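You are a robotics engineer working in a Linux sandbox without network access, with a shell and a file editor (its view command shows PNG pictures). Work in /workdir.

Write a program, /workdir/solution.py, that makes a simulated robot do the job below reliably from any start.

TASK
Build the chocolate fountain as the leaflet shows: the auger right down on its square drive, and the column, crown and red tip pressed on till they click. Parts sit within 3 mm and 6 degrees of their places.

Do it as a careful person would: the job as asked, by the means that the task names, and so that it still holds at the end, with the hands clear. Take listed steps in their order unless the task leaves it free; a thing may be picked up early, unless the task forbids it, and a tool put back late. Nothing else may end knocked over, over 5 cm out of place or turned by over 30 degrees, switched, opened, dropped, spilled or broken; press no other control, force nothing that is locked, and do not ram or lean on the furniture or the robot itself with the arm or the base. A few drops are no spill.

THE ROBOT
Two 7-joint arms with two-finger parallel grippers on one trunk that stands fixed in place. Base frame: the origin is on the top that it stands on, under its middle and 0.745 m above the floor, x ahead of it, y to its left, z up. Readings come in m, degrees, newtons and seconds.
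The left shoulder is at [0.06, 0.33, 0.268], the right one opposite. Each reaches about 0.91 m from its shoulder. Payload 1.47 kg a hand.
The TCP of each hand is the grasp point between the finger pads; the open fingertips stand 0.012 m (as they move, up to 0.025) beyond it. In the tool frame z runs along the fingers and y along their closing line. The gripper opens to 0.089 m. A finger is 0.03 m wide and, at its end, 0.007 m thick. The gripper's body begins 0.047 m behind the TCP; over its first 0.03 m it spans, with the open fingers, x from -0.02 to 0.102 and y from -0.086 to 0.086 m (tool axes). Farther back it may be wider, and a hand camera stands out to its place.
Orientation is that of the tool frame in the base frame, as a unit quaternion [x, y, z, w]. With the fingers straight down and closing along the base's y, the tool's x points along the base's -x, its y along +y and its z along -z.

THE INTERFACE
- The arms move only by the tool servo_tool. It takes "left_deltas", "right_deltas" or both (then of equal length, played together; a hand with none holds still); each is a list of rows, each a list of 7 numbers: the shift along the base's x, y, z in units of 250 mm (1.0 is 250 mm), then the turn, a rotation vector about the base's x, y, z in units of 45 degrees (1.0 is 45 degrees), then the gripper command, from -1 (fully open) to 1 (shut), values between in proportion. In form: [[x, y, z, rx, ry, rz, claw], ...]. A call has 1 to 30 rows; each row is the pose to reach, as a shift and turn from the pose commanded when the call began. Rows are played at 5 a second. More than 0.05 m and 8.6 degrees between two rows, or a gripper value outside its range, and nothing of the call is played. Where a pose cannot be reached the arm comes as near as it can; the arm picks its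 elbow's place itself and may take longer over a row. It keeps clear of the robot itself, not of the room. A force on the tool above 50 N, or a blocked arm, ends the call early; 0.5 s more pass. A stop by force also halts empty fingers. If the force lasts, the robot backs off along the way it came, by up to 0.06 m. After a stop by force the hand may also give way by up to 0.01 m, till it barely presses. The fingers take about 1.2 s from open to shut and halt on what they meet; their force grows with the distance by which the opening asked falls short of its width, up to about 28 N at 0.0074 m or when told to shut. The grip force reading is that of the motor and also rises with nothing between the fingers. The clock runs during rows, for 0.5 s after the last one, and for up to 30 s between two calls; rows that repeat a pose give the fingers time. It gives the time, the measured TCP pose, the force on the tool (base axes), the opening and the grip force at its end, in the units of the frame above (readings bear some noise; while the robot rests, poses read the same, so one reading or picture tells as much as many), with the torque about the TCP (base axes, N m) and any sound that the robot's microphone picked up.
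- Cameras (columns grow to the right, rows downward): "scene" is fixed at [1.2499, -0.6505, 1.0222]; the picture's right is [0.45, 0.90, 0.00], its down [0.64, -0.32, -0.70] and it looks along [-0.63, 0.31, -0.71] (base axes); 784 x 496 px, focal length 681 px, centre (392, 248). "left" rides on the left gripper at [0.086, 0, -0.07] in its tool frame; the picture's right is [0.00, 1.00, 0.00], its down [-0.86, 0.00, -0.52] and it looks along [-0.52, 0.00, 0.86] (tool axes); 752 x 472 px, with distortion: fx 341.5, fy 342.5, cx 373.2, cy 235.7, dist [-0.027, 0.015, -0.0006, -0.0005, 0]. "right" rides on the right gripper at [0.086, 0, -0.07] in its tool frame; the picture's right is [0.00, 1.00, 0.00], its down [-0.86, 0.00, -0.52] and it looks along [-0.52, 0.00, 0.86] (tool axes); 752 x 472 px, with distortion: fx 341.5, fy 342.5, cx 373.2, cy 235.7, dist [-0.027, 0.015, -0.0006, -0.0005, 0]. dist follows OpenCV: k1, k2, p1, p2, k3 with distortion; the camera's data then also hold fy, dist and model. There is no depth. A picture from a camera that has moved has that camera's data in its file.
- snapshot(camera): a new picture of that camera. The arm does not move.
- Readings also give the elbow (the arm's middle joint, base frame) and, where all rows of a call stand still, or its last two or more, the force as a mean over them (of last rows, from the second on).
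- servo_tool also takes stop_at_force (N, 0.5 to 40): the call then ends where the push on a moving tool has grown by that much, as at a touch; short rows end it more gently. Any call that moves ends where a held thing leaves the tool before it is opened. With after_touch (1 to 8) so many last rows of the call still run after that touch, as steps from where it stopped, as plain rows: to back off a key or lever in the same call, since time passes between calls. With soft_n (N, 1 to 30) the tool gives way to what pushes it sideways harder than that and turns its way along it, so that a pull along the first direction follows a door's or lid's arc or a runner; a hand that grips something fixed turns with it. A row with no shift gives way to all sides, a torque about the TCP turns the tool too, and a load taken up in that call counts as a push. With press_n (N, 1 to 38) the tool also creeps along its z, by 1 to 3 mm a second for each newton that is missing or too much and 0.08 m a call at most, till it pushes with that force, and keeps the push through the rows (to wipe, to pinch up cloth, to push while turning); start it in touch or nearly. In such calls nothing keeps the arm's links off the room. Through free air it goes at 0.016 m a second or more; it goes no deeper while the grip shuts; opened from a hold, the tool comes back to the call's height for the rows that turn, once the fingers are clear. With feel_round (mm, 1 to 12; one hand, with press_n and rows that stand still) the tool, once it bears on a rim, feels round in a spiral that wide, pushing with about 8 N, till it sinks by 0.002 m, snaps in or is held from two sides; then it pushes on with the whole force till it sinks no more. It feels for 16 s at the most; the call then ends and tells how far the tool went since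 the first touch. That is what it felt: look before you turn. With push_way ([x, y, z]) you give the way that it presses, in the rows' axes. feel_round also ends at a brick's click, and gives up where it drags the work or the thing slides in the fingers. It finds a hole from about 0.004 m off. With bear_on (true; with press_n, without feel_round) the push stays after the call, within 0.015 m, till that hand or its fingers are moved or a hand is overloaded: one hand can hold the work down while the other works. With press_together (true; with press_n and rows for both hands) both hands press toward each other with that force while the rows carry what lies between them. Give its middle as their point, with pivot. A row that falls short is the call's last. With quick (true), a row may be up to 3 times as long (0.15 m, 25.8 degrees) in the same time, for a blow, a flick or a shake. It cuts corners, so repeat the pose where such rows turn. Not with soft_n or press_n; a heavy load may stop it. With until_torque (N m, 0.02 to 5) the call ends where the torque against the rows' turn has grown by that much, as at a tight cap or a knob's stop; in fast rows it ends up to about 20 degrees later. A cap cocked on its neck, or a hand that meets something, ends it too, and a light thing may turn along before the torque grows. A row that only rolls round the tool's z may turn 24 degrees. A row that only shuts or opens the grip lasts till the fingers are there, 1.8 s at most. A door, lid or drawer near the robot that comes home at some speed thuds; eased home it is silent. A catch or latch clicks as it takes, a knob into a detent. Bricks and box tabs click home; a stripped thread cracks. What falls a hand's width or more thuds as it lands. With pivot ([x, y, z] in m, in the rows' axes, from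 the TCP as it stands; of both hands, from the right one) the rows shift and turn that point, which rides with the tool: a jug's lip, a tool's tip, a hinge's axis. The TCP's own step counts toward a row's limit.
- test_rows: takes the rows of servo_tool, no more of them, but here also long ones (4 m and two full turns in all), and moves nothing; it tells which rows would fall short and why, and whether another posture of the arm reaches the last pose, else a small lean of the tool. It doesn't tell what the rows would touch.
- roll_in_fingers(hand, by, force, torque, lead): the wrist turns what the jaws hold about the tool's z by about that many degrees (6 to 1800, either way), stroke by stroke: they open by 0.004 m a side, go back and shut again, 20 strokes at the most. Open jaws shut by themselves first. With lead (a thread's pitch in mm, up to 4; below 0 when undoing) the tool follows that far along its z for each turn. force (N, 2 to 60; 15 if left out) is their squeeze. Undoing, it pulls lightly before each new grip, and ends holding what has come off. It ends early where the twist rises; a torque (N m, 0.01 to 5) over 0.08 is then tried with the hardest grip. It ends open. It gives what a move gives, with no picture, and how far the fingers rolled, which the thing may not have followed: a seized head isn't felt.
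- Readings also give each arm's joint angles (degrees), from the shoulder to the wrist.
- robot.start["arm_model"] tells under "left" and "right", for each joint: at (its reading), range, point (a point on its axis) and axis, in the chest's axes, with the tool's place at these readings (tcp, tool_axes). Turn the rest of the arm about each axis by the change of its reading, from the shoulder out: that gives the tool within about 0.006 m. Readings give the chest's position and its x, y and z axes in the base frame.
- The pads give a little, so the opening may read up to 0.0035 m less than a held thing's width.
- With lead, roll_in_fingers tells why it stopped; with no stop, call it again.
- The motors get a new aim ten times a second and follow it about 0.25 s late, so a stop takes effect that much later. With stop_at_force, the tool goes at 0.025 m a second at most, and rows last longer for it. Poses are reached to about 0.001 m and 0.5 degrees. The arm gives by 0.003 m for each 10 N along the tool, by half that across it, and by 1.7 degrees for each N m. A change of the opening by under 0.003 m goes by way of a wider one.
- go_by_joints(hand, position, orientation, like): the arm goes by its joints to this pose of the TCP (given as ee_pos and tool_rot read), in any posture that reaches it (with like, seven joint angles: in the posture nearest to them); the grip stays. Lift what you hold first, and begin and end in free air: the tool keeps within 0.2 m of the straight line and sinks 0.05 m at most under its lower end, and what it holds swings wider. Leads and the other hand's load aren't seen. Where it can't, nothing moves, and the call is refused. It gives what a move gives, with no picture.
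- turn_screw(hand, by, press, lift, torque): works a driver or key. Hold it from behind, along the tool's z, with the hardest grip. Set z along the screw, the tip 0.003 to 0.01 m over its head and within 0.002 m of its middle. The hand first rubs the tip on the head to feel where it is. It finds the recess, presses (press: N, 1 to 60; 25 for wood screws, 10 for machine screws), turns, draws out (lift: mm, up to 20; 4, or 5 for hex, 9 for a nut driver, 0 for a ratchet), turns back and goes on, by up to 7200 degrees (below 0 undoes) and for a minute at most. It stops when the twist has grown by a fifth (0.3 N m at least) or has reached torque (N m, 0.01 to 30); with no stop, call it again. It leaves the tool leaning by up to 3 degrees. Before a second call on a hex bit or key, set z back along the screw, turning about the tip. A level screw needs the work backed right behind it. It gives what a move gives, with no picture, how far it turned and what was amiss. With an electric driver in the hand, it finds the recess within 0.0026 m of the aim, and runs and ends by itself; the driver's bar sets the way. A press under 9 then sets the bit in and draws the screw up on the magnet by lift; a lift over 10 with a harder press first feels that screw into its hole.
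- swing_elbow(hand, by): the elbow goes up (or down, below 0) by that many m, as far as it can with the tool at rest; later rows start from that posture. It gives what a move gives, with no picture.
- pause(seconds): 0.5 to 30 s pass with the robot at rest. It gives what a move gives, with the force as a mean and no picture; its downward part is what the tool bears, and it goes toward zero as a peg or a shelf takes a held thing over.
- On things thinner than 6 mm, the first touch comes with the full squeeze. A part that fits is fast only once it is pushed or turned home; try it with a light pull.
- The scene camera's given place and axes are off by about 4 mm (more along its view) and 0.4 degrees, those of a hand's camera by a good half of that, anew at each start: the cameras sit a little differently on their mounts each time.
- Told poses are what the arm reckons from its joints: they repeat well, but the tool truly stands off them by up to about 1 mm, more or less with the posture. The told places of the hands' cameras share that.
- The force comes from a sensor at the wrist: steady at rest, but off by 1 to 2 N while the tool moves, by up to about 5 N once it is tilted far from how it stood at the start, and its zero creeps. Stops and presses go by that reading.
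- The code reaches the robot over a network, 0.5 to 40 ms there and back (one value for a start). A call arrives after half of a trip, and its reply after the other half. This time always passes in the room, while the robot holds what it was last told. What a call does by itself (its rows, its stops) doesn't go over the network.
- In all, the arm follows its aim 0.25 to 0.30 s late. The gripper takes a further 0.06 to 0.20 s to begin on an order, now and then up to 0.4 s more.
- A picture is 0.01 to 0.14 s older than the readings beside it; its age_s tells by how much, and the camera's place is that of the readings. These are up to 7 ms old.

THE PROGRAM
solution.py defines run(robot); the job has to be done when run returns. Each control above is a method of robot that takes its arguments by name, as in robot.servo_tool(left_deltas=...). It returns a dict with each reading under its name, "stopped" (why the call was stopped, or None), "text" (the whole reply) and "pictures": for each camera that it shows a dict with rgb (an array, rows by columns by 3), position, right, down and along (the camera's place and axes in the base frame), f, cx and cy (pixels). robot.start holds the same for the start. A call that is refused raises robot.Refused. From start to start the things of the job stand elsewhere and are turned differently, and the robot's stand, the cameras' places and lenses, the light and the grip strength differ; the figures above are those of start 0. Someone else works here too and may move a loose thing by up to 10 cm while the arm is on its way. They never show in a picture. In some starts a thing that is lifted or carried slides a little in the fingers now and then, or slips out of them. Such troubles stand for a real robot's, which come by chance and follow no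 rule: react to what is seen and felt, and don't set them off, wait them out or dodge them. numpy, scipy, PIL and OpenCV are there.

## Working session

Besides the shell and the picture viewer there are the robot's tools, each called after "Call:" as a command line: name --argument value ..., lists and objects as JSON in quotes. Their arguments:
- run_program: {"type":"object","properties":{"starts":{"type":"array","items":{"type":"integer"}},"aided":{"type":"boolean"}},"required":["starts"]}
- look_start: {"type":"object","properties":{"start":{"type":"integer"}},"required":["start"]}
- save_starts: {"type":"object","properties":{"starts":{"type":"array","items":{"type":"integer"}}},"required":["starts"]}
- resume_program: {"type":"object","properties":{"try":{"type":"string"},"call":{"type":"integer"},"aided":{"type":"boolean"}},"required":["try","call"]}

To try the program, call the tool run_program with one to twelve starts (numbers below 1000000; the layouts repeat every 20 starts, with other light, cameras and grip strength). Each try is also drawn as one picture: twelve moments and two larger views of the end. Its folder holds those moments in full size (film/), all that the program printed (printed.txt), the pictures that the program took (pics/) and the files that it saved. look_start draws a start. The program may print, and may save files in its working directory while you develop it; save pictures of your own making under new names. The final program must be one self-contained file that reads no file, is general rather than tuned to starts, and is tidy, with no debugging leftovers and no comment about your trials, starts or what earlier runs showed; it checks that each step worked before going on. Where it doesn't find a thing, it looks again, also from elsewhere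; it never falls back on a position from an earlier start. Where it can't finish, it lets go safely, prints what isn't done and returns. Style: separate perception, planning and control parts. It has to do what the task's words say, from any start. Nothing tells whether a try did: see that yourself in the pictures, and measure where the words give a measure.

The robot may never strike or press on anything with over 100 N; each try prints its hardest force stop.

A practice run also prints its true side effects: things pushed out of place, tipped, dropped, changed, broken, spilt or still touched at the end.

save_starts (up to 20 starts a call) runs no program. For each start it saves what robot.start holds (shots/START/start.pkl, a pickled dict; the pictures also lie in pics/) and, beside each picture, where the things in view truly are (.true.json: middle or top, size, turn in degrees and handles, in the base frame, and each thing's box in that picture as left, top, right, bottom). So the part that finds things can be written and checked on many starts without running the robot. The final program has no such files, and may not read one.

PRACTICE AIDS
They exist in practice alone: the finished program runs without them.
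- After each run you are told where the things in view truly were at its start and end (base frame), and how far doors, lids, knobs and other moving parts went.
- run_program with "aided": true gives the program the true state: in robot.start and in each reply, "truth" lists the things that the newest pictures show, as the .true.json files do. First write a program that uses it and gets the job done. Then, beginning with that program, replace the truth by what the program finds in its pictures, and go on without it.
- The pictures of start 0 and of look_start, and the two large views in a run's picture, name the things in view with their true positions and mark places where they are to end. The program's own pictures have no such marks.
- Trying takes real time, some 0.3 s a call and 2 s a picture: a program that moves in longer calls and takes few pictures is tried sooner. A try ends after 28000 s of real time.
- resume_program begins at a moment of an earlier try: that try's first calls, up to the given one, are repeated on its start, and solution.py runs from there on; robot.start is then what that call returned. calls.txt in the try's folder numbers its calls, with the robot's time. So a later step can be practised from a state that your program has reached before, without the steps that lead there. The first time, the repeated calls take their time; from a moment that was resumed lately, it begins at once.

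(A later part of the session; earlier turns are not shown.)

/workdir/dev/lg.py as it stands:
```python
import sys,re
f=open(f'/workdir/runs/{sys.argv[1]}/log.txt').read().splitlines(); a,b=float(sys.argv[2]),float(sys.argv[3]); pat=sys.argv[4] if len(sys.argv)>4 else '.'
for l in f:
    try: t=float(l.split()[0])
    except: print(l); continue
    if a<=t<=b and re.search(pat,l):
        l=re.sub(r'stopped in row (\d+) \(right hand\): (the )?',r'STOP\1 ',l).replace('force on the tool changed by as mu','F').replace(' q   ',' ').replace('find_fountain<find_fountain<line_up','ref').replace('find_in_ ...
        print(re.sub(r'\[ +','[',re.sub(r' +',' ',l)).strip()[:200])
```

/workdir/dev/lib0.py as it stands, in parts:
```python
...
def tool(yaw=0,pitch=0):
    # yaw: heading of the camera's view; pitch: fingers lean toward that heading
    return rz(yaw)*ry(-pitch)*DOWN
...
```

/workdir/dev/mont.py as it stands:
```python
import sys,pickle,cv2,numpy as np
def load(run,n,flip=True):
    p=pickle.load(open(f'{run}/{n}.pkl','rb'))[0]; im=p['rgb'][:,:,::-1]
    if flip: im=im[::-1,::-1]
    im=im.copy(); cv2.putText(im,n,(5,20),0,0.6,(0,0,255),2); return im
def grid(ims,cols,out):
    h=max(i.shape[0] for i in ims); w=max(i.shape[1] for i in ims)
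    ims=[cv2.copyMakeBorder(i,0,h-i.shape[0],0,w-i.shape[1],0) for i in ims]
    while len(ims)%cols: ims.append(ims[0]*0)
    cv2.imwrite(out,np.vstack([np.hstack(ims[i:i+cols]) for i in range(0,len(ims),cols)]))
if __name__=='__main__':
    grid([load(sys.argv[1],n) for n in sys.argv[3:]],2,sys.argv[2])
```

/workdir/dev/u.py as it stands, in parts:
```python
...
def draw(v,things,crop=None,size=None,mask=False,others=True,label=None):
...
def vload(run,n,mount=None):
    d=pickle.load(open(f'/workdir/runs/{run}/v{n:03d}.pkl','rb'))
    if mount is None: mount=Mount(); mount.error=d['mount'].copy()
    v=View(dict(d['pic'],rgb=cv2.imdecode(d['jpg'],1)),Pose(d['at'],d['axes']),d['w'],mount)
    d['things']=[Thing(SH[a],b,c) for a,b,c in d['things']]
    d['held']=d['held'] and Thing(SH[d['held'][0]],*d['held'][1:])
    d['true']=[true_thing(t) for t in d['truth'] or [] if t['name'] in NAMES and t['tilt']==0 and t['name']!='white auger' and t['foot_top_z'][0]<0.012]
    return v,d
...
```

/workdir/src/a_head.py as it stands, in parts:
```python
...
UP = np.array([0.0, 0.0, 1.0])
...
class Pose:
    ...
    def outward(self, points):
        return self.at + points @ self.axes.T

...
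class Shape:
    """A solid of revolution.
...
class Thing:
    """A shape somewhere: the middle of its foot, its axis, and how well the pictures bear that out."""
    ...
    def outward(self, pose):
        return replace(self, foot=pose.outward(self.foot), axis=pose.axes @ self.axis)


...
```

Call:
run_program --starts '[1000,1001,1002,1003,57,45,42,46,49,51,53,55]' --aided true

```text
start 1000: the program ran to its end; ended at 231 s after 128 calls; force stops 0; side effects: choc column on the floor; picture: runs/013_start1000/film.png
truly, at the start (base frame, m): white auger middle [0.72, -0.085, 0.099], turned 0.0 degrees; brown spacer middle [0.199, -0.093, 0.019], turned 35.0 degrees; large fountain tier middle [0.38, -0.1, 0.023], turned 0.0 degrees; brown spacer middle [0.172, -0.174, 0.016], turned 14.0 degrees; medium fountain tier middle [0.605, -0.089, 0.023], turned -80.0 degrees; brown spacer middle [0.767, -0.156, 0.019], turned -120.0 degrees; small fountain tier middle [0.181, -0.29, 0.023], turned -130.0 degrees; fountain column middle [0.262, -0.316, 0.091], turned -94.0 degrees; copper crown middle [0.645, -0.305, 0.019], turned 0.0 degrees; red auger tip middle [0.663, -0.248, 0.02], turned 118.0 degrees; chocolate fountain leaflet middle [0.51, 0.127, 0.133], turned 1.0 degrees; chocolate fountain base middle [0.49, -0.255, 0.052], turned 0.0 degrees; blue party board middle [0.49, -0.195, 0.028], turned 0.0 degrees
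truly, at the end (base frame, m): white auger middle [0.718, -0.105, 0.106], turned -56.0 degrees; brown spacer middle [0.389, -0.2, 0.019], turned 77.0 degrees; large fountain tier middle [0.377, -0.114, 0.023], turned -1.0 degrees; brown spacer middle [0.282, -0.203, 0.019], turned 18.0 degrees; medium fountain tier middle [0.606, -0.091, 0.023], turned -72.0 degrees; brown spacer middle [0.767, -0.156, 0.019], turned -120.0 degrees; small fountain tier middle [0.181, -0.29, 0.023], turned -130.0 degrees; copper crown middle [0.569, -0.285, 0.103], turned 3.0 degrees; red auger tip middle [0.521, -0.267, 0.074], turned -2.0 degrees; chocolate fountain base middle [0.49, -0.255, 0.052], turned 0.0 degrees; chocolate fountain leaflet middle [0.51, 0.127, 0.133], turned 1.0 degrees; blue party board middle [0.49, -0.195, 0.028], turned 0.0 degrees
The fountain is built.
t 231.1 wall 489 looks 32

start 1001: the program ran to its end; ended at 90 s after 34 calls; force stops 0; side effects: none; picture: runs/013_start1001/film.png
truly, at the start (base frame, m): white auger middle [0.82, -0.085, 0.099], turned 0.0 degrees; brown spacer middle [0.311, -0.26, 0.019], turned -165.0 degrees; large fountain tier middle [0.48, -0.1, 0.023], turned 0.0 degrees; brown spacer middle [0.347, -0.172, 0.019], turned 64.0 degrees; medium fountain tier middle [0.702, -0.091, 0.023], turned 74.0 degrees; brown spacer middle [0.731, -0.375, 0.009], turned 118.0 degrees; small fountain tier middle [0.308, -0.018, 0.019], turned 173.0 degrees; fountain column middle [0.37, -0.38, 0.081], turned -67.0 degrees; copper crown middle [0.732, -0.213, 0.019], turned -22.0 degrees; red auger tip middle [0.605, -0.107, 0.02], turned 41.0 degrees; chocolate fountain base middle [0.59, -0.255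, 0.052], turned 0.0 degrees; chocolate fountain leaflet middle [0.692, 0.104, 0.133], turned 1.0 degrees; blue party board middle [0.59, -0.195, 0.028], turned 0.0 degrees
truly, at the end (base frame, m): white auger middle [0.82, -0.085, 0.099], turned 0.0 degrees; brown spacer middle [0.311, -0.26, 0.019], turned -165.0 degrees; large fountain tier middle [0.48, -0.1, 0.023], turned 0.0 degrees; brown spacer middle [0.347, -0.172, 0.019], turned 64.0 degrees; medium fountain tier middle [0.702, -0.091, 0.023], turned 74.0 degrees; brown spacer middle [0.731, -0.375, 0.009], turned 118.0 degrees; small fountain tier middle [0.308, -0.018, 0.019], turned 173.0 degrees; fountain column middle [0.59, -0.255, 0.146], turned -54.0 degrees; copper crown middle [0.404, -0.251, 0.019], turned 38.0 degrees; red auger tip middle [0.605, -0.107, 0.02], turned 41.0 degrees; chocolate fountain base middle [0.59, -0.255, 0.052], turned 0.0 degrees; blue party board middle [0.59, -0.195, 0.028], turned 0.0 degrees; chocolate fountain leaflet middle [0.692, 0.104, 0.133], turned 1.0 degrees
        ~~~~~~~~~~~^^^^^^
  File "solution.py", line 1440, in put_on
    self.hover(ways)
    ~~~~~~~~~~^^^^^^
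  File "solution.py", line 1609, in _hover
    w = _hv(self, ways); _log('HOVER', _caller(), 'k', [x is w for x in ways].index(True), 'merit %.2f slack %.1f' % (w.merit, w.slack * 1e3)); return w
  File "solution.py", line 1313, in hover
    if self.travel(way.hover, way.opening, margin):
       ~~~~~~~~~~~^^^^^^^^^^^^^^^^^^^^^^^^^^^^^^^^
  File "solution.py", line 1303, in travel
    self.check_grip()
    ~~~~~~~~~~~~~~~^^
  File "solution.py", line 1289, in check_grip
    raise Setback(f'the {shape.name} is not in the fingers')
<run_path>.Setback: the column is not in the fingers

t 89.9 wall 231 looks 10

start 1002: the program ran to its end; ended at 374 s after 186 calls; force stops 0; side effects: none; picture: runs/013_start1002/film.png
truly, at the start (base frame, m): white auger middle [0.82, -0.085, 0.099], turned 0.0 degrees; brown spacer middle [0.356, -0.374, 0.009], turned -144.0 degrees; large fountain tier middle [0.48, -0.1, 0.023], turned 0.0 degrees; brown spacer middle [0.338, -0.194, 0.019], turned -169.0 degrees; medium fountain tier middle [0.68, -0.095, 0.023], turned 0.0 degrees; brown spacer middle [0.878, -0.187, 0.019], turned 9.0 degrees; small fountain tier middle [0.294, -0.083, 0.023], turned 70.0 degrees; fountain column middle [0.459, -0.366, 0.081], turned 64.0 degrees; copper crown middle [0.75, -0.355, 0.018], turned 50.0 degrees; red auger tip middle [0.718, -0.211, 0.02], turned -108.0 degrees; chocolate fountain leaflet middle [0.639, 0.08, 0.133], turned 1.0 degrees; chocolate fountain base middle [0.59, -0.255, 0.052], turned 0.0 degrees
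truly, at the end (base frame, m): white auger middle [0.59, -0.255, 0.153], turned 91.0 degrees; brown spacer middle [0.59, -0.256, 0.093], turned -144.0 degrees; large fountain tier middle [0.523, -0.118, 0.025], turned 59.0 degrees; brown spacer middle [0.549, -0.277, 0.084], turned -129.0 degrees; medium fountain tier middle [0.622, -0.197, 0.109], turned -1.0 degrees; brown spacer middle [0.429, -0.222, 0.019], turned -75.0 degrees; small fountain tier middle [0.377, -0.128, 0.023], turned 82.0 degrees; fountain column middle [0.59, -0.255, 0.145], turned 79.0 degrees; copper crown middle [0.714, -0.353, 0.019], turned 48.0 degrees; red auger tip middle [0.552, -0.101, 0.019], turned -136.0 degrees; chocolate fountain base middle [0.59, -0.255, 0.052], turned 0.0 degrees
The fountain is built.
t 373.8 wall 783 looks 44

start 1003: the program ran to its end; ended at 340 s after 181 calls; force stops 0; side effects: none; picture: runs/013_start1003/film.png
truly, at the start (base frame, m): white auger middle [0.77, -0.085, 0.099], turned 0.0 degrees; brown spacer middle [0.221, -0.225, 0.016], turned 76.0 degrees; large fountain tier middle [0.43, -0.1, 0.023], turned 0.0 degrees; brown spacer middle [0.33, -0.273, 0.019], turned -80.0 degrees; medium fountain tier middle [0.674, -0.083, 0.023], turned 118.0 degrees; brown spacer middle [0.836, -0.265, 0.019], turned 125.0 degrees; small fountain tier middle [0.302, -0.124, 0.023], turned 173.0 degrees; fountain column middle [0.407, -0.338, 0.091], turned 71.0 degrees; copper crown middle [0.684, -0.254, 0.019], turned -14.0 degrees; red auger tip middle [0.695, -0.177, 0.02], turned -86.0 degrees; chocolate fountain base middle [0.54, -0.255, 0.052], turned 0.0 degrees; blue party board middle [0.54, -0.195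, 0.028], turned 0.0 degrees; chocolate fountain leaflet middle [0.576, 0.123, 0.133], turned -2.0 degrees
truly, at the end (base frame, m): white auger middle [0.54, -0.256, 0.153], turned 0.0 degrees; brown spacer middle [0.54, -0.255, 0.137], turned 139.0 degrees; large fountain tier middle [0.54, -0.255, 0.115], turned 60.0 degrees; brown spacer middle [0.54, -0.255, 0.093], turned -80.0 degrees; medium fountain tier middle [0.649, -0.116, 0.023], turned 123.0 degrees; brown spacer middle [0.695, -0.257, 0.019], turned 130.0 degrees; small fountain tier middle [0.339, -0.145, 0.023], turned -180.0 degrees; fountain column middle [0.54, -0.255, 0.145], turned 72.0 degrees; copper crown middle [0.65, -0.328, 0.019], turned -24.0 degrees; red auger tip middle [0.595, -0.194, 0.019], turned 49.0 degrees; chocolate fountain base middle [0.54, -0.255, 0.052], turned 0.0 degrees
The fountain is built.
t 340.4 wall 785 looks 44

start 57: the program ran to its end; ended at 654 s after 333 calls; force stops 0; side effects: none; picture: runs/013_start57/film.png
truly, at the start (base frame, m): white auger middle [0.82, -0.085, 0.099], turned 0.0 degrees; brown spacer middle [0.268, -0.274, 0.015], turned 89.0 degrees; large fountain tier middle [0.48, -0.1, 0.023], turned 0.0 degrees; brown spacer middle [0.29, -0.152, 0.019], turned -126.0 degrees; medium fountain tier middle [0.712, -0.101, 0.023], turned -90.0 degrees; brown spacer middle [0.845, 0.001, 0.009], turned -91.0 degrees; small fountain tier middle [0.306, -0.01, 0.018], turned 25.0 degrees; fountain column middle [0.43, -0.281, 0.091], turned -144.0 degrees; copper crown middle [0.774, -0.275, 0.019], turned -45.0 degrees; red auger tip middle [0.724, -0.19, 0.02], turned -114.0 degrees; chocolate fountain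 leaflet middle [0.583, 0.09, 0.133], turned 0.0 degrees; chocolate fountain base middle [0.59, -0.255, 0.052], turned 0.0 degrees; blue party board middle [0.59, -0.195, 0.028], turned 0.0 degrees
truly, at the end (base frame, m): white auger middle [0.59, -0.255, 0.153], turned 88.0 degrees; large fountain tier middle [0.59, -0.254, 0.115], turned -30.0 degrees; medium fountain tier middle [0.591, -0.255, 0.159], turned -120.0 degrees; brown spacer middle [0.59, -0.254, 0.181], turned 145.0 degrees; small fountain tier middle [0.59, -0.254, 0.203], turned 26.0 degrees; fountain column middle [0.59, -0.255, 0.145], turned -143.0 degrees; copper crown middle [0.59, -0.255, 0.227], turned -45.0 degrees; red auger tip middle [0.59, -0.255, 0.242], turned -113.0 degrees; chocolate fountain base middle [0.59, -0.255, 0.052], turned 0.0 degrees
Looking again: the spacer does not go on.
Looking again: something stands where the spacer was to be set down.
Looking again: the spacer is not in the fingers.
The fountain is built.
t 654.0 wall 1464 looks 79

start 45: the program ran to its end; ended at 393 s after 210 calls; force stops 0; side effects: none; picture: runs/013_start45/film.png
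truly, at the start (base frame, m): white auger middle [0.82, -0.085, 0.099], turned 0.0 degrees; brown spacer middle [0.587, -0.047, 0.019], turned 122.0 degrees; large fountain tier middle [0.48, -0.1, 0.023], turned 0.0 degrees; brown spacer middle [0.361, -0.37, 0.014], turned 88.0 degrees; medium fountain tier middle [0.68, -0.095, 0.023], turned 0.0 degrees; brown spacer middle [0.885, -0.137, 0.019], turned -64.0 degrees; small fountain tier middle [0.303, -0.139, 0.023], turned 68.0 degrees; fountain column middle [0.346, -0.261, 0.091], turned -73.0 degrees; copper crown middle [0.737, -0.37, 0.014], turned -121.0 degrees; red auger tip middle [0.769, -0.241, 0.02], turned -129.0 degrees; chocolate fountain leaflet middle [0.607, 0.103, 0.133], turned 0.0 degrees; chocolate fountain base middle [0.59, -0.255, 0.052], turned 0.0 degrees; blue party board middle [0.59, -0.195, 0.028], turned 0.0 degrees
truly, at the end (base frame, m): white auger middle [0.59, -0.255, 0.153], turned 95.0 degrees; brown spacer middle [0.59, -0.255, 0.181], turned 77.0 degrees; large fountain tier middle [0.59, -0.254, 0.115], turned -31.0 degrees; medium fountain tier middle [0.59, -0.255, 0.159], turned -15.0 degrees; brown spacer middle [0.59, -0.255, 0.137], turned -167.0 degrees; small fountain tier middle [0.59, -0.254, 0.203], turned 37.0 degrees; fountain column middle [0.59, -0.255, 0.145], turned -73.0 degrees; copper crown middle [0.59, -0.255, 0.227], turned -106.0 degrees; red auger tip middle [0.59, -0.255, 0.242], turned -127.0 degrees; chocolate fountain base middle [0.59, -0.255, 0.052], turned 0.0 degrees
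The fountain is built.
t 392.7 wall 972 looks 47

start 42: the program ran to its end; ended at 896 s after 510 calls; force stops 0; side effects: none; picture: runs/013_start42/film.png
truly, at the start (base frame, m): white auger middle [0.82, -0.085, 0.099], turned 0.0 degrees; brown spacer middle [0.356, -0.374, 0.009], turned -144.0 degrees; large fountain tier middle [0.48, -0.1, 0.023], turned 0.0 degrees; brown spacer middle [0.338, -0.194, 0.019], turned -169.0 degrees; medium fountain tier middle [0.68, -0.095, 0.023], turned 0.0 degrees; brown spacer middle [0.878, -0.187, 0.019], turned 9.0 degrees; small fountain tier middle [0.294, -0.083, 0.023], turned 70.0 degrees; fountain column middle [0.459, -0.366, 0.081], turned 64.0 degrees; copper crown middle [0.75, -0.355, 0.018], turned 50.0 degrees; red auger tip middle [0.718, -0.211, 0.02], turned -108.0 degrees; chocolate fountain base middle [0.59, -0.255, 0.052], turned 0.0 degrees; blue party board middle [0.59, -0.195, 0.028], turned 0.0 degrees; chocolate fountain leaflet middle [0.639, 0.08, 0.133], turned 1.0 degrees
truly, at the end (base frame, m): white auger middle [0.589, -0.255, 0.153], turned 90.0 degrees; brown spacer middle [0.589, -0.255, 0.093], turned -143.0 degrees; large fountain tier middle [0.59, -0.254, 0.115], turned -14.0 degrees; brown spacer middle [0.59, -0.254, 0.181], turned -92.0 degrees; medium fountain tier middle [0.59, -0.254, 0.159], turned -30.0 degrees; brown spacer middle [0.59, -0.254, 0.137], turned -76.0 degrees; small fountain tier middle [0.59, -0.254, 0.203], turned -4.0 degrees; fountain column middle [0.59, -0.255, 0.145], turned 62.0 degrees; copper crown middle [0.59, -0.255, 0.227], turned 54.0 degrees; red auger tip middle [0.457, -0.177, 0.02], turned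 58.0 degrees; chocolate fountain base middle [0.59, -0.255, 0.052], turned 0.0 degrees
Looking again: the spacer does not go on.
Looking again: the spacer does not go on.
Looking again: the spacer does not go on.
Looking again: the red tip does not go on.
Not finished: the red tip does not go on. Still to be put on: red tip.
t 896.0 wall 2070 looks 121

start 46: the program ran to its end; ended at 734 s after 403 calls; force stops 1, the hardest at 68 N; side effects: none; picture: runs/013_start46/film.png
truly, at the start (base frame, m): white auger middle [0.72, -0.085, 0.099], turned 0.0 degrees; brown spacer middle [0.205, -0.003, 0.009], turned 105.0 degrees; large fountain tier middle [0.38, -0.1, 0.023], turned 0.0 degrees; brown spacer middle [0.169, -0.274, 0.016], turned 19.0 degrees; medium fountain tier middle [0.815, -0.107, 0.02], turned -155.0 degrees; brown spacer middle [0.762, -0.23, 0.019], turned -116.0 degrees; small fountain tier middle [0.211, -0.111, 0.023], turned 147.0 degrees; fountain column middle [0.307, -0.259, 0.091], turned -177.0 degrees; copper crown middle [0.688, -0.327, 0.019], turned 57.0 degrees; red auger tip middle [0.609, -0.154, 0.02], turned 118.0 degrees; chocolate fountain leaflet middle [0.531, 0.116, 0.133], turned 1.0 degrees; chocolate fountain base middle [0.49, -0.255, 0.052], turned 0.0 degrees; blue party board middle [0.49, -0.195, 0.028], turned 0.0 degrees
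truly, at the end (base frame, m): white auger middle [0.491, -0.253, 0.153], turned 88.0 degrees; large fountain tier middle [0.491, -0.253, 0.115], turned -17.0 degrees; medium fountain tier middle [0.491, -0.253, 0.159], turned -136.0 degrees; small fountain tier middle [0.491, -0.253, 0.203], turned 161.0 degrees; fountain column middle [0.491, -0.254, 0.146], turned -176.0 degrees; copper crown middle [0.491, -0.254, 0.228], turned 53.0 degrees; red auger tip middle [0.491, -0.253, 0.242], turned 21.0 degrees; chocolate fountain base middle [0.491, -0.254, 0.052], turned -2.0 degrees; blue party board middle [0.49, -0.195, 0.028], turned 0.0 degrees
Looking again: the spacer does not go on.
Looking again: the medium tier is not in the fingers.
Looking again: the red tip does not go on.
The fountain is built.
t 734.0 wall 1767 looks 102

start 49: the program ran to its end; ended at 655 s after 320 calls; force stops 0; side effects: none; picture: runs/013_start49/film.png
truly, at the start (base frame, m): white auger middle [0.82, -0.085, 0.099], turned 0.0 degrees; brown spacer middle [0.294, -0.165, 0.019], turned -81.0 degrees; large fountain tier middle [0.48, -0.1, 0.023], turned 0.0 degrees; brown spacer middle [0.452, -0.318, 0.019], turned -65.0 degrees; medium fountain tier middle [0.68, -0.095, 0.023], turned 0.0 degrees; brown spacer middle [0.862, -0.21, 0.019], turned 28.0 degrees; small fountain tier middle [0.313, -0.025, 0.02], turned -111.0 degrees; fountain column middle [0.388, -0.332, 0.091], turned -40.0 degrees; copper crown middle [0.774, -0.278, 0.019], turned -18.0 degrees; red auger tip middle [0.706, -0.209, 0.02], turned -75.0 degrees; chocolate fountain leaflet middle [0.705, 0.12, 0.133], turned -5.0 degrees
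truly, at the end (base frame, m): white auger middle [0.59, -0.255, 0.153], turned 93.0 degrees; brown spacer middle [0.59, -0.255, 0.137], turned -16.0 degrees; large fountain tier middle [0.59, -0.254, 0.115], turned 0.0 degrees; brown spacer middle [0.59, -0.255, 0.181], turned -65.0 degrees; medium fountain tier middle [0.591, -0.255, 0.159], turned -1.0 degrees; small fountain tier middle [0.412, -0.117, 0.023], turned -111.0 degrees; fountain column middle [0.59, -0.255, 0.145], turned -40.0 degrees; copper crown middle [0.774, -0.278, 0.019], turned -18.0 degrees; red auger tip middle [0.355, -0.225, 0.02], turned 150.0 degrees; chocolate fountain base middle [0.59, -0.255, 0.052], turned 0.0 degrees
Looking again: the spacer is not where it was.
Looking again: the spacer does not go on.
Looking again: the medium tier is not in the fingers.
Looking again: the small tier is not in the fingers.
Not finished: the small tier is not in the fingers. Still to be put on: small tier, crown, red tip.
t 654.6 wall 1396 looks 78

start 51: the program ran to its end; ended at 517 s after 286 calls; force stops 34, the hardest at 81 N; side effects: choc auger is still touched; choc small is still touched; choc tip is still touched; picture: runs/013_start51/film.png
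truly, at the start (base frame, m): white auger middle [0.72, -0.085, 0.099], turned 0.0 degrees; brown spacer middle [0.289, -0.369, 0.014], turned -4.0 degrees; large fountain tier middle [0.296, -0.119, 0.023], turned 85.0 degrees; brown spacer middle [0.486, -0.056, 0.019], turned 122.0 degrees; medium fountain tier middle [0.58, -0.095, 0.023], turned 0.0 degrees; brown spacer middle [0.684, -0.205, 0.019], turned 122.0 degrees; small fountain tier middle [0.163, -0.137, 0.02], turned -43.0 degrees; fountain column middle [0.33, -0.302, 0.091], turned -151.0 degrees; copper crown middle [0.676, -0.358, 0.016], turned 137.0 degrees; red auger tip middle [0.628, -0.168, 0.02], turned -20.0 degrees; chocolate fountain leaflet middle [0.59, 0.134, 0.133], turned -13.0 degrees; chocolate fountain base middle [0.49, -0.255, 0.052], turned 0.0 degrees; blue party board middle [0.49, -0.195, 0.028], turned 0.0 degrees
truly, at the end (base frame, m): white auger middle [0.438, -0.143, 0.063], turned 42.0 degrees; large fountain tier middle [0.495, -0.228, 0.139], turned -47.0 degrees; brown spacer middle [0.538, -0.29, 0.079], turned 144.0 degrees; medium fountain tier middle [0.475, -0.198, 0.113], turned 45.0 degrees; brown spacer middle [0.45, -0.16, 0.077], turned -34.0 degrees; small fountain tier middle [0.44, -0.146, 0.063], turned 153.0 degrees; fountain column middle [0.472, -0.193, 0.107], turned -154.0 degrees; copper crown middle [0.406, -0.096, 0.02], turned -71.0 degrees; red auger tip middle [0.405, -0.126, 0.071], turned 34.0 degrees; blue party board middle [0.491, -0.196, 0.028], turned 0.0 degrees; chocolate fountain base middle [0.532, -0.277, 0.052], turned 26.0 degrees; chocolate fountain leaflet middle [0.59, 0.134, 0.133], turned -13.0 degrees
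Looking again: the large tier is not where it was.
Looking again: the red tip does not go on.
Looking again: the hand finds no way there.
Looking again: the hand finds no way there.
Not finished: the hand finds no way there. Still to be put on: red tip.
While withdrawing: the hand finds no way there.
While withdrawing: the hand finds no way there.
While withdrawing: the hand finds no way there.
t 517.5 wall 1544 looks 62

start 53: the program ran to its end; ended at 394 s after 208 calls; force stops 0; side effects: none; picture: runs/013_start53/film.png
truly, at the start (base frame, m): white auger middle [0.82, -0.085, 0.099], turned 0.0 degrees; brown spacer middle [0.587, -0.075, 0.019], turned -35.0 degrees; large fountain tier middle [0.48, -0.1, 0.023], turned 0.0 degrees; brown spacer middle [0.329, -0.15, 0.019], turned 21.0 degrees; medium fountain tier middle [0.707, -0.075, 0.023], turned -3.0 degrees; brown spacer middle [0.838, -0.153, 0.019], turned 176.0 degrees; small fountain tier middle [0.244, -0.092, 0.017], turned -103.0 degrees; fountain column middle [0.418, -0.3, 0.091], turned -98.0 degrees; copper crown middle [0.775, -0.292, 0.019], turned -55.0 degrees; red auger tip middle [0.732, -0.195, 0.02], turned -41.0 degrees; chocolate fountain leaflet middle [0.625, 0.146, 0.133], turned 13.0 degrees; chocolate fountain base middle [0.59, -0.255, 0.052], turned 0.0 degrees; blue party board middle [0.59, -0.195, 0.028], turned 0.0 degrees
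truly, at the end (base frame, m): white auger middle [0.59, -0.255, 0.153], turned 81.0 degrees; brown spacer middle [0.591, -0.253, 0.181], turned -81.0 degrees; large fountain tier middle [0.591, -0.254, 0.115], turned -15.0 degrees; brown spacer middle [0.59, -0.254, 0.093], turned 22.0 degrees; medium fountain tier middle [0.591, -0.254, 0.159], turned -19.0 degrees; brown spacer middle [0.59, -0.254, 0.137], turned 57.0 degrees; small fountain tier middle [0.591, -0.253, 0.203], turned -58.0 degrees; fountain column middle [0.59, -0.254, 0.145], turned -102.0 degrees; copper crown middle [0.591, -0.253, 0.227], turned -59.0 degrees; red auger tip middle [0.591, -0.255, 0.242], turned -41.0 degrees; chocolate fountain base middle [0.59, -0.255, 0.052], turned 0.0 degrees
The fountain is built.
t 394.4 wall 985 looks 47

start 55: the program ran to its end; ended at 710 s after 372 calls; force stops 0; side effects: none; picture: runs/013_start55/film.png
truly, at the start (base frame, m): white auger middle [0.77, -0.085, 0.099], turned 0.0 degrees; brown spacer middle [0.216, -0.262, 0.015], turned -4.0 degrees; large fountain tier middle [0.43, -0.1, 0.023], turned 0.0 degrees; brown spacer middle [0.397, -0.328, 0.019], turned 73.0 degrees; medium fountain tier middle [0.666, -0.08, 0.023], turned -133.0 degrees; brown spacer middle [0.823, -0.099, 0.019], turned -115.0 degrees; small fountain tier middle [0.226, -0.127, 0.022], turned -141.0 degrees; fountain column middle [0.296, -0.218, 0.091], turned -81.0 degrees; copper crown middle [0.692, -0.257, 0.019], turned 45.0 degrees; red auger tip middle [0.556, -0.106, 0.02], turned -154.0 degrees; chocolate fountain leaflet middle [0.532, 0.106, 0.133], turned 2.0 degrees; blue party board middle [0.54, -0.195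, 0.028], turned 0.0 degrees; chocolate fountain base middle [0.54, -0.255, 0.052], turned 0.0 degrees
truly, at the end (base frame, m): white auger middle [0.54, -0.255, 0.153], turned -2.0 degrees; large fountain tier middle [0.54, -0.254, 0.115], turned -58.0 degrees; brown spacer middle [0.54, -0.254, 0.093], turned 73.0 degrees; medium fountain tier middle [0.54, -0.254, 0.159], turned -163.0 degrees; brown spacer middle [0.823, -0.099, 0.019], turned -115.0 degrees; small fountain tier middle [0.225, -0.127, 0.022], turned -141.0 degrees; fountain column middle [0.54, -0.255, 0.145], turned -81.0 degrees; copper crown middle [0.692, -0.257, 0.019], turned 45.0 degrees; red auger tip middle [0.556, -0.106, 0.02], turned -154.0 degrees; chocolate fountain base middle [0.54, -0.255, 0.052], turned 0.0 degrees
Looking again: the spacer does not go on.
Looking again: the spacer does not go on.
Looking again: the large tier is not where it was.
Looking again: the spacer is not where it was.
Not finished: the spacer is not where it was. Still to be put on: spacer, small tier, crown, red tip.
t 709.9 wall 1605 looks 92
```

```bash
cd /workdir && python3 dev/lg.py 013_start51 0 9999 'SETBACK|HOVER' | tail -9;  python3 dev/lg.py 013_start51 408 480 '.' | grep -v LOOK | cut -c1-190 | head -70
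```

```text
368.8 #187 HOVER put_on k 12 merit 2.00 slack 22.0
380.5 #195 HOVER take k 5 merit 1.91 slack 11.1
391.0 #202 HOVER put_on k 12 merit 2.00 slack 3.0
440.4 #243 SETBACK the red tip does not go on
464.0 #256 SETBACK the hand finds no way there
485.1 #268 SETBACK the hand finds no way there
496.7 #274 SETBACK the hand finds no way there
507.1 #280 SETBACK the hand finds no way there
517.5 #286 SETBACK the hand finds no way there
409.3 #217 feel<lower<go_home [489.8 -256.1 268.8] [-120.2 -8.1 -0.6] F [0.2 0.1 0.6] w17.6 foot[493.3 -253.9 240.3] STOP4 Fc
410.2 #218 move<put_on [489.3 -256.1 284.6] [-120.2 -7.9 -0.7] F [0.1 -0.1 -0.2] w17.6 foot[492.7 -253.9 256. ]
410.2 #219 locate inhand<line_up<put_on red tip@[493.2 -253. 257.6] t0.5 s0.55 err[3.2 0.1 4.6] tt7 moved [0.5 1. 1.6] 0.5deg
410.2 #219 locate ref crown@[492.6 -254.7 218. ] t0.0 s0.77 err[1.6 -1.7 0. ] tt1 moved [-0.7 0. 0. ] 0.0deg
410.2 #219 fountain base@[492.9 -254.7 10.5] t0.0 s0.57 err[2.9 0.3 0.5] tt0 [0.57, 0.0, 0.0, 0.88, 0.0, 0.65, 0.0, 0.69, 0.75]
410.2 #219 locate line_up<put_on auger@[493.2 -254.5 64.1] t0.7 s0.33 err[2.2 -1.8 -15.9] tt1 moved [-0.7 -0.1 0.1] 0.7deg
411.6 #220 move<line_up<put_on [486.9 -258.6 283.7] [-120. -8.3 -0.9] F [0.2 0.4 0.1] w17.6 foot[490.3 -256. 255.7]
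413.9 #221 feel<lower<go_home [487.5 -259.1 268.7] [-120.1 -8.3 -0.9] F [0.1 0. 0.7] w17.6 foot[490.9 -256.5 240.7] STOP8 Fc
415.4 #222 feel<lower<go_home [487.4 -258.7 268.6] [-120.1 -8.3 -0.9] F [0.3 0. 0.5] w17.6 foot[490.8 -256.1 240.6] STOP5 Fc
416.3 #223 move<put_on [486.3 -258.7 283.4] [-120.1 -8.2 -0.9] F [0.3 -0.2 0. ] w17.6 foot[489.7 -256.2 255.4]
416.3 #224 locate inhand<line_up<put_on red tip@[490.5 -255. 257.1] t0.8 s0.52 err[3.6 1.1 5.1] tt8 moved [0.8 1.3 1.6] 0.6deg
416.3 #224 locate ref crown@[491.3 -255.8 217.8] t0.0 s0.76 err[2.3 -1.8 -0.2] tt0 moved [-1.5 -1.1 -0.2] 0.0deg
416.3 #224 fountain base@[492.5 -255.1 11.2] t0.0 s0.64 err[2.5 -0.1 1.2] tt0 [0.64, 0.0, 0.0, 0.88, 0.0, 0.66, 0.0, 0.67, 0.64]
416.3 #224 locate line_up<put_on auger@[492.5 -255.3 64. ] t0.7 s0.19 err[3. -0.4 -15. ] tt1 moved [-0.5 0.7 -0. ] 0.7deg
417.7 #225 move<line_up<put_on [489.4 -257.6 284.6] [-120.1 -9. -0.9] F [0.1 0.2 -0.4] w17.6 foot[493.2 -254.6 256.9]
420.0 #226 feel<lower<go_home [489.8 -257.6 268.6] [-120.1 -9. -0.8] F [0.2 0.2 0.5] w17.6 foot[493.6 -254.6 240.9] STOP8 Fc
421.5 #227 feel<lower<go_home [489.9 -257.3 268.5] [-120.1 -9. -0.8] F [0.2 -0.2 0.7] w17.6 foot[493.7 -254.3 240.8] STOP5 Fc
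422.5 #228 move<put_on [489.8 -257.2 284. ] [-120.2 -9.1 -1.1] F [0.1 0.2 -0.3] w17.6 foot[493.5 -254.1 256.3]
422.5 #229 locate inhand<line_up<put_on red tip@[493.9 -253.4 257.4] t0.3 s0.53 err[3.8 0.6 5.4] tt9 moved [0.3 0.7 1. ] 0.5deg
422.5 #229 locate ref crown@[491.8 -255.9 217.7] t0.0 s0.73 err[1.8 -1.9 -0.3] tt0 moved [-0.6 -0.8 -0.3] 0.0deg
422.5 #229 fountain base@[492.1 -255.4 10.7] t0.0 s0.65 err[2.1 -0.4 0.7] tt0 [0.65, 0.0, 0.0, 0.87, 0.0, 0.61, 0.0, 0.67, 0.72]
422.5 #229 locate line_up<put_on auger@[492.2 -255.3 64. ] t0.2 s0.31 err[1.8 -2.3 -16. ] tt1 moved [-0.3 0. 0. ] 0.2deg
423.8 #230 move<line_up<put_on [486.8 -258.1 283.7] [-120.3 -9.2 -1. ] F [0.4 0. -0.2] w17.6 foot[490.7 -254.8 256.5]
426.0 #231 feel<lower<go_home [487.1 -258.2 268.8] [-120.3 -9.1 -1.1] F [0.6 0. 0.5] w17.6 foot[490.9 -254.8 241.6] STOP8 Fc
427.5 #232 feel<lower<go_home [486.1 -258.2 268.7] [-120.2 -9. -1. ] F [0.8 0.2 -0.5] w17.6 foot[489.9 -254.9 241.5] STOP5 Fc
428.5 #233 move<put_on [485.9 -258.1 283.1] [-120.3 -8.6 -1.4] F [0.3 0. -0.2] w17.6 foot[489.5 -254.9 255.8]
428.5 #234 locate inhand<line_up<put_on red tip@[489.8 -254.3 256.4] t0.4 s0.53 err[3.8 0.8 5.4] tt8 moved [0.3 0.6 0.6] 0.6deg
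428.5 #234 locate ref crown@[490.6 -255.7 218. ] t0.0 s0.76 err[1.6 -1.7 0. ] tt0 moved [-1.5 -0.3 0. ] 0.0deg
428.5 #234 fountain base@[491.9 -255.1 11.3] t0.0 s0.64 err[1.9 -0.1 1.3] tt0 [0.64, 0.0, 0.0, 0.86, 0.0, 0.64, 0.0, 0.68, 0.6]
428.5 #234 locate line_up<put_on auger@[492.5 -255. 64.2] t1.3 s0.35 err[1.4 -2.2 -14.8] tt2 moved [-1.5 -0.1 0.2] 1.3deg
429.8 #235 move<line_up<put_on [486.4 -257. 284. ] [-120.3 -8.6 -1.4] F [0.2 -0.1 -0.4] w17.6 foot[490.1 -253.5 256.9]
432.1 #236 feel<lower<go_home [487.5 -256.3 268.6] [-120.3 -8.6 -1.4] F [0.4 0. 0.7] w17.6 foot[491.2 -252.8 241.5] STOP8 Fc
433.6 #237 feel<lower<go_home [487.1 -256.4 268.6] [-120.3 -8.6 -1.4] F [0.4 -0.1 0.7] w17.6 foot[490.8 -252.9 241.5] STOP5 Fc
434.5 #238 move<put_on [487. -256.4 283.1] [-120.3 -8.6 -1.7] F [0.2 -0.1 -0.5] w17.6 foot[490.6 -252.8 256. ]
434.5 #239 locate inhand<line_up<put_on red tip@[490.9 -252.5 256.8] t0.9 s0.53 err[3.9 0.6 5.8] tt8 moved [0.3 0.4 0.9] 1.0deg
434.5 #239 locate ref crown@[491. -254.9 218. ] t0.0 s0.76 err[2. -1.9 0. ] tt0 moved [-0.9 0.2 0. ] 0.0deg
434.5 #239 fountain base@[492. -254.8 11.5] t0.0 s0.61 err[2. 0.2 1.5] tt0 [0.61, 0.0, 0.0, 0.87, 0.0, 0.63, 0.0, 0.65, 0.65]
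434.5 #239 locate line_up<put_on auger@[492.5 -254.8 64.1] t1.1 s0.30 err[1.7 -1.5 -14.9] tt1 moved [-1.3 0.3 0.1] 1.1deg
435.9 #240 move<line_up<put_on [483.7 -260.8 283.8] [-120.3 -9.8 -1.6] F [0.6 0.2 -0.2] w17.6 foot[487.5 -256.9 257. ]
437.9 #241 feel<lower<go_home [484.1 -260.7 268.6] [-120.3 -9.8 -1.8] F [0.4 0.1 0.6] w17.6 foot[487.9 -256.8 241.7] STOP8 Fc
439.4 #242 feel<lower<go_home [483.9 -261. 268.5] [-120.3 -9.8 -1.8] F [0.7 0.2 0.7] w17.6 foot[487.7 -257.1 241.6] STOP5 Fc
440.4 #243 move<put_on [483.3 -260.6 282.9] [-120.3 -9.3 -1.9] F [0.5 0.1 -0.4] w17.6 foot[486.9 -256.9 256. ]
440.4 #243 SETBACK the red tip does not go on
441.3 #244 move<come_out [483.5 -260.8 287. ] [-120.3 -9.4 -2. ] F [0.5 0.2 -0.4] w17.6 foot[487.1 -257. 260.1]
444.6 #245 travel<hover<set_down [412.3 -204.6 261.6] [-71.5 -3.4 1.9] F [1.5 -2. 2.9] w17.6 q [1, -21, 13, 132, 9, 67, -97] foot[414.5 -201.5 234.5] STOP11 force on the tool passed its limi
446.6 #246 travel<hover<set_down [389.3 -183.1 256.2] [-46. -0.4 2.4] F [1.6 -1.4 4.2] w17.6 q [8, -24, 12, 136, 7, 66, -116] foot[391.1 -180.2 229. ] STOP8 force on the tool passed its limi
448.4 #247 travel<hover<set_down [377.3 -173.2 253.4] [-27.7 0.8 0.9] F [1.5 -1.1 3.3] w17.6 q [13, -25, 11, 136, 5, 66, -130] foot[378.3 -170.8 226.1] STOP7 force on the tool passed its lim
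450.2 #248 travel<hover<set_down [386. -152.5 249.9] [-38.5 1. 0.3] F [0.4 -1.1 4.9] w17.6 q [12, -21, 14, 133, 5, 65, -117] foot[387.3 -150.6 222.6] STOP7 force on the tool passed its limit
452.0 #249 travel<hover<set_down [389. -140.8 247.4] [-50.8 1. 1.5] F [0.3 -0.6 5.2] w17.6 q [11, -20, 17, 133, 5, 64, -104] foot[391.1 -138.9 220.2] STOP7 force on the tool passed its limit
453.8 #250 travel<hover<set_down [391.4 -137. 247.5] [-38.1 1.2 0.7] F [0.3 -1.2 4.7] w17.6 q [13, -18, 15, 132, 4, 65, -115] foot[392.9 -135. 220.2] STOP7 force on the tool passed its limit
455.4 #251 travel<hover<set_down [377.6 -149.9 247.4] [-41.4 0.8 1.2] F [1.2 0.3 4.9] w17.6 q [14, -22, 14, 135, 5, 65, -113] foot[379.2 -147.7 220.1] STOP6 force on the tool passed its limi
456.9 #252 travel<hover<set_down [370.5 -156.4 247. ] [-34.5 1.4 1.4] F [1.4 0.5 5.2] w17.6 q [15, -25, 12, 137, 5, 64, -120] foot[372.1 -154.1 219.8] STOP6 force on the tool passed its limi
458.7 #253 travel<hover<set_down [368.8 -162.2 247.2] [-23.7 1.6 0.1] F [-0.1 -0.8 6.5] w17.6 q [17, -25, 9, 137, 3, 65, -130] foot[369.8 -160.2 219.9] STOP7 force on the tool passed its lim
460.5 #254 travel<hover<set_down [381. -148.7 248.4] [-35.5 1.3 -0.1] F [0.1 -1.1 6.2] w17.6 q [16, -21, 12, 134, 3, 65, -118] foot[382.2 -147. 221.1] STOP7 force on the tool passed its limi
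462.2 #255 travel<hover<set_down [388.7 -141.2 248.2] [-49. 1. 2.1] F [0.2 -0.7 6.4] w17.6 q [14, -20, 13, 134, 4, 63, -105] foot[391. -139. 221.] STOP7 force on the tool passed its limit
464.0 #256 travel<hover<set_down [390.5 -138.8 248.7] [-38. 1.2 1. ] F [1. -0.8 5.9] w17.6 q [16, -19, 12, 132, 3, 64, -115] foot[392.1 -136.7 221.4] STOP7 force on the tool passed its limit
464.0 #256 SETBACK the hand finds no way there
466.2 #257 travel<hover<set_down [405.3 -120.8 244.3] [-33.1 0.8 0.8] F [-0.3 -1. 5.3] w17.6 q [18, -14, 12, 129, 3, 63, -118] foot[406.5 -118.5 217. ] STOP6 force on the tool passed its lim
467.8 #258 travel<hover<set_down [411.2 -110.9 242.1] [-39.4 0.8 1.3] F [0. -0.3 5.2] w17.6 q [17, -12, 13, 127, 3, 62, -111] foot[412.7 -108.6 214.8] STOP6 force on the tool passed its limi
469.6 #259 travel<hover<set_down [415.6 -106. 241. ] [-50.4 0.4 2.2] F [-0.5 0. 5.4] w17.6 q [17, -11, 14, 127, 3, 61, -100] foot[417.8 -103.6 213.8] STOP7 force on the tool passed its limit
471.4 #260 travel<hover<set_down [403.4 -119.7 243.2] [-37.7 0.7 2.4] F [0.4 0. 4.5] w17.6 q [18, -15, 11, 130, 3, 62, -114] foot[405.2 -116.9 216. ] STOP7 force on the tool passed its limit
473.0 #261 travel<hover<set_down [399.2 -125.5 244.2] [-40.9 0.8 3.2] F [0.3 0.6 5.9] w17.6 q [18, -17, 11, 132, 4, 61, -111] foot[401.4 -122.5 217.1] STOP6 force on the tool passed its limi
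474.8 #262 travel<hover<set_down [395.1 -131.3 246.1] [-52.1 0.8 1.7] F [0.1 -0.6 6.4] w17.6 q [16, -17, 12, 132, 3, 63, -100] foot[397.3 -129.3 218.9] STOP7 force on the tool passed its lim
476.6 #263 travel<hover<set_down [408. -116.6 241.3] [-38.4 0.6 1.9] F [-0.3 -0.5 5.8] w17.6 q [19, -13, 11, 129, 3, 62, -112] foot[409.6 -114. 214.1] STOP7 force on the tool passed its limi
478.2 #264 travel<hover<set_down [412.9 -107.7 238.4] [-41.6 0.5 1.8] F [-0.8 -0.3 5.6] w17.6 q [19, -12, 12, 128, 3, 61, -108] foot[414.6 -105.2 211.2] STOP6 force on the tool passed its li
480.0 #265 travel<hover<set_down [416.8 -103.5 237.4] [-51.3 -0.1 2.9] F [-0.4 -0.6 4.2] w17.6 q [18, -11, 12, 128, 3, 60, -99] foot[419.1 -100.8 210.2] STOP7 force on the tool passed its li
```

```bash
cd /workdir && python3 dev/lg.py 013_start51 368 409 '.' | cut -c1-170 | grep -v "ref \|fountain base" | head -40; cat > dev/film.py <<'E'
import sys; sys.path.insert(0,'/workdir/dev')
from u import *
# film.py run size cols n n n ... : crops round the TCP
run,size,cols=sys.argv[1],int(sys.argv[2]),int(sys.argv[3]); ims=[]
for a in sys.argv[4:]:
    r,n=a.split(':') if ':' in a else (run,a)
    v,d=vload(r,int(n)); T=d['things']+([d['held'].outward(v.tool)] if d['held'] else [])
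    c=Thing(Shape('x','x',[(0,0),(28,0),(28,50),(0,50)],(1,),(1,)),v.tool.outward(np.array([0,0,0.03]))-UP*0.025)
    ims.append(draw(v,[],crop=c,size=size,label=f'{r[-3:]} {n}'))
ims+=[ims[0]*0]*(-len(ims)%cols)
cv2.imwrite('/workdir/tmp/a.png',np.vstack([np.hstack(ims[i:i+cols]) for i in range(0,len(ims),cols)]))
E
grep LOOK runs/013_start51/log.txt | tail -12 | head -5
```

```text
368.8 #187 travel<hover<put_on [492. -255. 283.5] [-119.7 0. 0.3] F [0.1 0.3 -0.3] w54.0 q [-14, -8, 22, 116, 3, 71, -53] foot[492.2 -255. 255.5]
368.8 #187 HOVER put_on k 12 merit 2.00 slack 22.0
368.8 #188 LOOK 51 line_up<put_on
368.8 #188 locate inhand<line_up<put_on crown@[493.6 -255.9 254.6] t4.4 s0.66 err[1.8 -1.2 0.6] tt5 moved [1.6 -0.3 -0.9] 4.5deg
370.1 #189 move<line_up<put_on [492. -255.6 270.1] [-120.2 -4.5 -1.1] F [0.1 0.1 -0.1] w54.0 foot[493.9 -254.5 240.9]
372.1 #190 feel<lower<go_home [491.5 -254.8 250.7] [-120.2 -4.5 -1.1] F [0. -0.1 -0.4] w54.0 foot[493.4 -253.7 221.5]
374.5 #191 feel<go_home<put_on [492.2 -255.1 247.5] [-120.2 -4.5 -1. ] F [0.1 0. 0.7] w54.0 foot[494.2 -254.1 218.3] STOP9 Fc HEARD snap
375.6 #192 set_opening<let_go<put_on [491.9 -255. 247.2] [-119.8 -4.5 -1. ] F [0.1 0. 0. ] w65.9
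375.6 #193 LOOK 52 finish_step<put_on
375.6 #193 locate finish_step<put_on crown@[493.3 -254.8 218.3] t0.5 s0.78 err[1.3 -1.8 0.3] tt1 moved [0.3 -0. 0.3] 0.5deg
377.0 #194 move<come_out<finish_step [491.6 -255.2 284.3] [-119.8 -4.5 -1. ] F [0. 0.2 0.1] w65.9
380.5 #195 travel<hover<take [630.9 -168.7 100.8] [-120.3 0.2 0. ] F [-0.1 0.3 0.3] w37.9 q [-1, 33, 20, 95, -13, 54, -35]
380.5 #195 HOVER take k 5 merit 1.91 slack 11.1
380.5 #196 LOOK 53 sight<take
380.5 #196 locate sight<take red tip@[630.3 -170.2 9.9] t0.4 s0.62 err[2.3 -2.3 -0.1] tt0 moved [-0.9 -1.1 -0.1] 0.4deg
381.5 #197 move<take [630.9 -170.3 102.1] [-120.3 0.1 -0.1] F [0.2 0.4 0. ] w37.9
384.7 #198 feel<take [630.1 -170.2 41.2] [-119.7 -0.3 0. ] F [-0.1 0.3 0.1] w37.9
384.7 #199 LOOK 54 sight<take
384.7 #199 locate sight<take red tip@[630.5 -170.2 10.5] t0.3 s0.52 err[2.4 -2.2 0.5] tt0 moved [0.2 0.1 0.5] 0.3deg
386.4 #200 set_opening<take [630.1 -170.2 41.3] [-119.7 -0.3 0. ] F [0.1 0.2 0.4] w17.6
387.9 #201 move<come_out<take [629.7 -170.3 101.7] [-119.7 -0.3 0. ] F [0.2 0.4 -0.2] w17.6 foot[629.8 -170.2 70.4]
391.0 #202 travel<hover<put_on [493.3 -255.5 287.2] [-120.3 -0. 0.2] F [-0.1 0.2 0. ] w17.6 q [-11, -8, 19, 115, 2, 72, -52] foot[493.4 -255.5 255.9]
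391.0 #202 HOVER put_on k 12 merit 2.00 slack 3.0
391.0 #203 LOOK 55 line_up<put_on
391.0 #203 locate inhand<line_up<put_on red tip@[495.2 -255.4 259.1] t7.7 s0.50 err[3.9 0.7 4. ] tt1 moved [2.5 1.1 3.1] 7.5deg
391.0 #203 locate line_up<put_on auger@[493.4 -255. 64.1] t0.2 s0.63 err[2.2 -0.2 0.1] tt0 moved [-0. -0.3 0.1] 0.2deg
392.5 #204 move<line_up<put_on [490.4 -255.7 286.6] [-120.1 -7.8 0.4] F [0.3 -0.1 -0.1] w17.6 foot[492.8 -255. 255.7]
395.0 #205 feel<lower<go_home [490.4 -255.8 269.3] [-120.1 -7.7 0.5] F [0.2 0.1 0.9] w17.6 foot[492.8 -255.2 238.4] STOP8 Fc
396.1 #206 feel<lower<go_home [491.1 -255.7 269.3] [-120.1 -7.8 0.7] F [-0.2 0. 3.6] w17.6 foot[493.6 -255.1 238.4]
397.1 #207 move<ease_off<go_home [490.6 -255.3 269.3] [-120.1 -7.8 0.5] F [0.1 0.2 2.7] w17.6 foot[493. -254.7 238.4]
398.0 #208 move<put_on [490.4 -255.4 286. ] [-120.1 -7.8 0.4] F [0.3 0.1 -0.5] w17.6 foot[492.8 -254.7 255.1]
398.0 #209 LOOK 56 line_up<put_on
398.0 #209 locate inhand<line_up<put_on red tip@[494.9 -252. 259.7] t1.1 s0.51 err[3.8 1.2 5.7] tt7 moved [2. 2.9 4.6] 1.2deg
398.0 #209 locate line_up<put_on auger@[493.6 -254.6 64.1] t0.4 s0.29 err[2. -1.7 -16.9] tt1 moved [-0.4 -0.1 0.1] 0.4deg
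399.4 #210 move<line_up<put_on [489.8 -256.3 284.4] [-120.1 -8.5 -0.3] F [0.3 0. -0.2] w17.6 foot[492.8 -254.6 255.3]
401.7 #211 feel<lower<go_home [490. -256.7 269.1] [-120.1 -8.5 -0.1] F [0. 0. 0.2] w17.6 foot[493.1 -255.1 240. ] STOP8 Fc
403.2 #212 feel<lower<go_home [489.5 -257.2 268.7] [-120.2 -8.6 -0.6] F [0.1 0.1 0.4] w17.6 foot[492.4 -255.4 239.6] STOP4 Fc
404.2 #213 move<put_on [489.2 -256.8 285.6] [-120.2 -8.6 -0.6] F [0.1 0. -0.4] w17.6 foot[492.1 -255. 256.5]
404.2 #214 LOOK 57 line_up<put_on
404.2 #214 locate inhand<line_up<put_on red tip@[493.5 -253.3 258.5] t0.8 s0.57 err[3.3 0.6 4.5] tt8 moved [1.2 1.6 2. ] 1.0deg
368.8 #188 LOOK 51 line_up<put_on
375.6 #193 LOOK 52 finish_step<put_on
380.5 #196 LOOK 53 sight<take
384.7 #199 LOOK 54 sight<take
391.0 #203 LOOK 55 line_up<put_on
```

```bash
cd /workdir && for r in 57 42 46 49 55; do echo == $r; python3 dev/lg.py 013_start$r 0 9999 'SETBACK|inhand.*spacer|inhand.*tip' | cut -c1-150 | sed 's/locate inhand<line_up<put_on//' | awk '/SETBACK/{print; n=0; next} {if($1-t>15)n=0; t=$1; if(n++<2)print}' ; done
```

```text
== 57
269.5 #140 SETBACK the spacer does not go on
456.1 #229 SETBACK something stands where the spacer was to be set down
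463.8 #235 SETBACK the spacer is not in the fingers
== 42
324.0 #173 SETBACK the spacer does not go on
469.9 #256 SETBACK the spacer does not go on
609.1 #338 SETBACK the spacer does not go on
874.8 #501 SETBACK the red tip does not go on
== 46
188.4 #106 SETBACK the spacer does not go on
374.1 #195 SETBACK the medium tier is not in the fingers
629.7 #347 SETBACK the red tip does not go on
== 49
44.4 #15 SETBACK the spacer is not where it was
313.2 #152 SETBACK the spacer does not go on
506.9 #247 SETBACK the medium tier is not in the fingers
650.2 #318 SETBACK the small tier is not in the fingers
== 55
186.8 #98 SETBACK the spacer does not go on
346.2 #188 SETBACK the spacer does not go on
487.7 #250 SETBACK the large tier is not where it was
699.4 #369 SETBACK the spacer is not where it was
```

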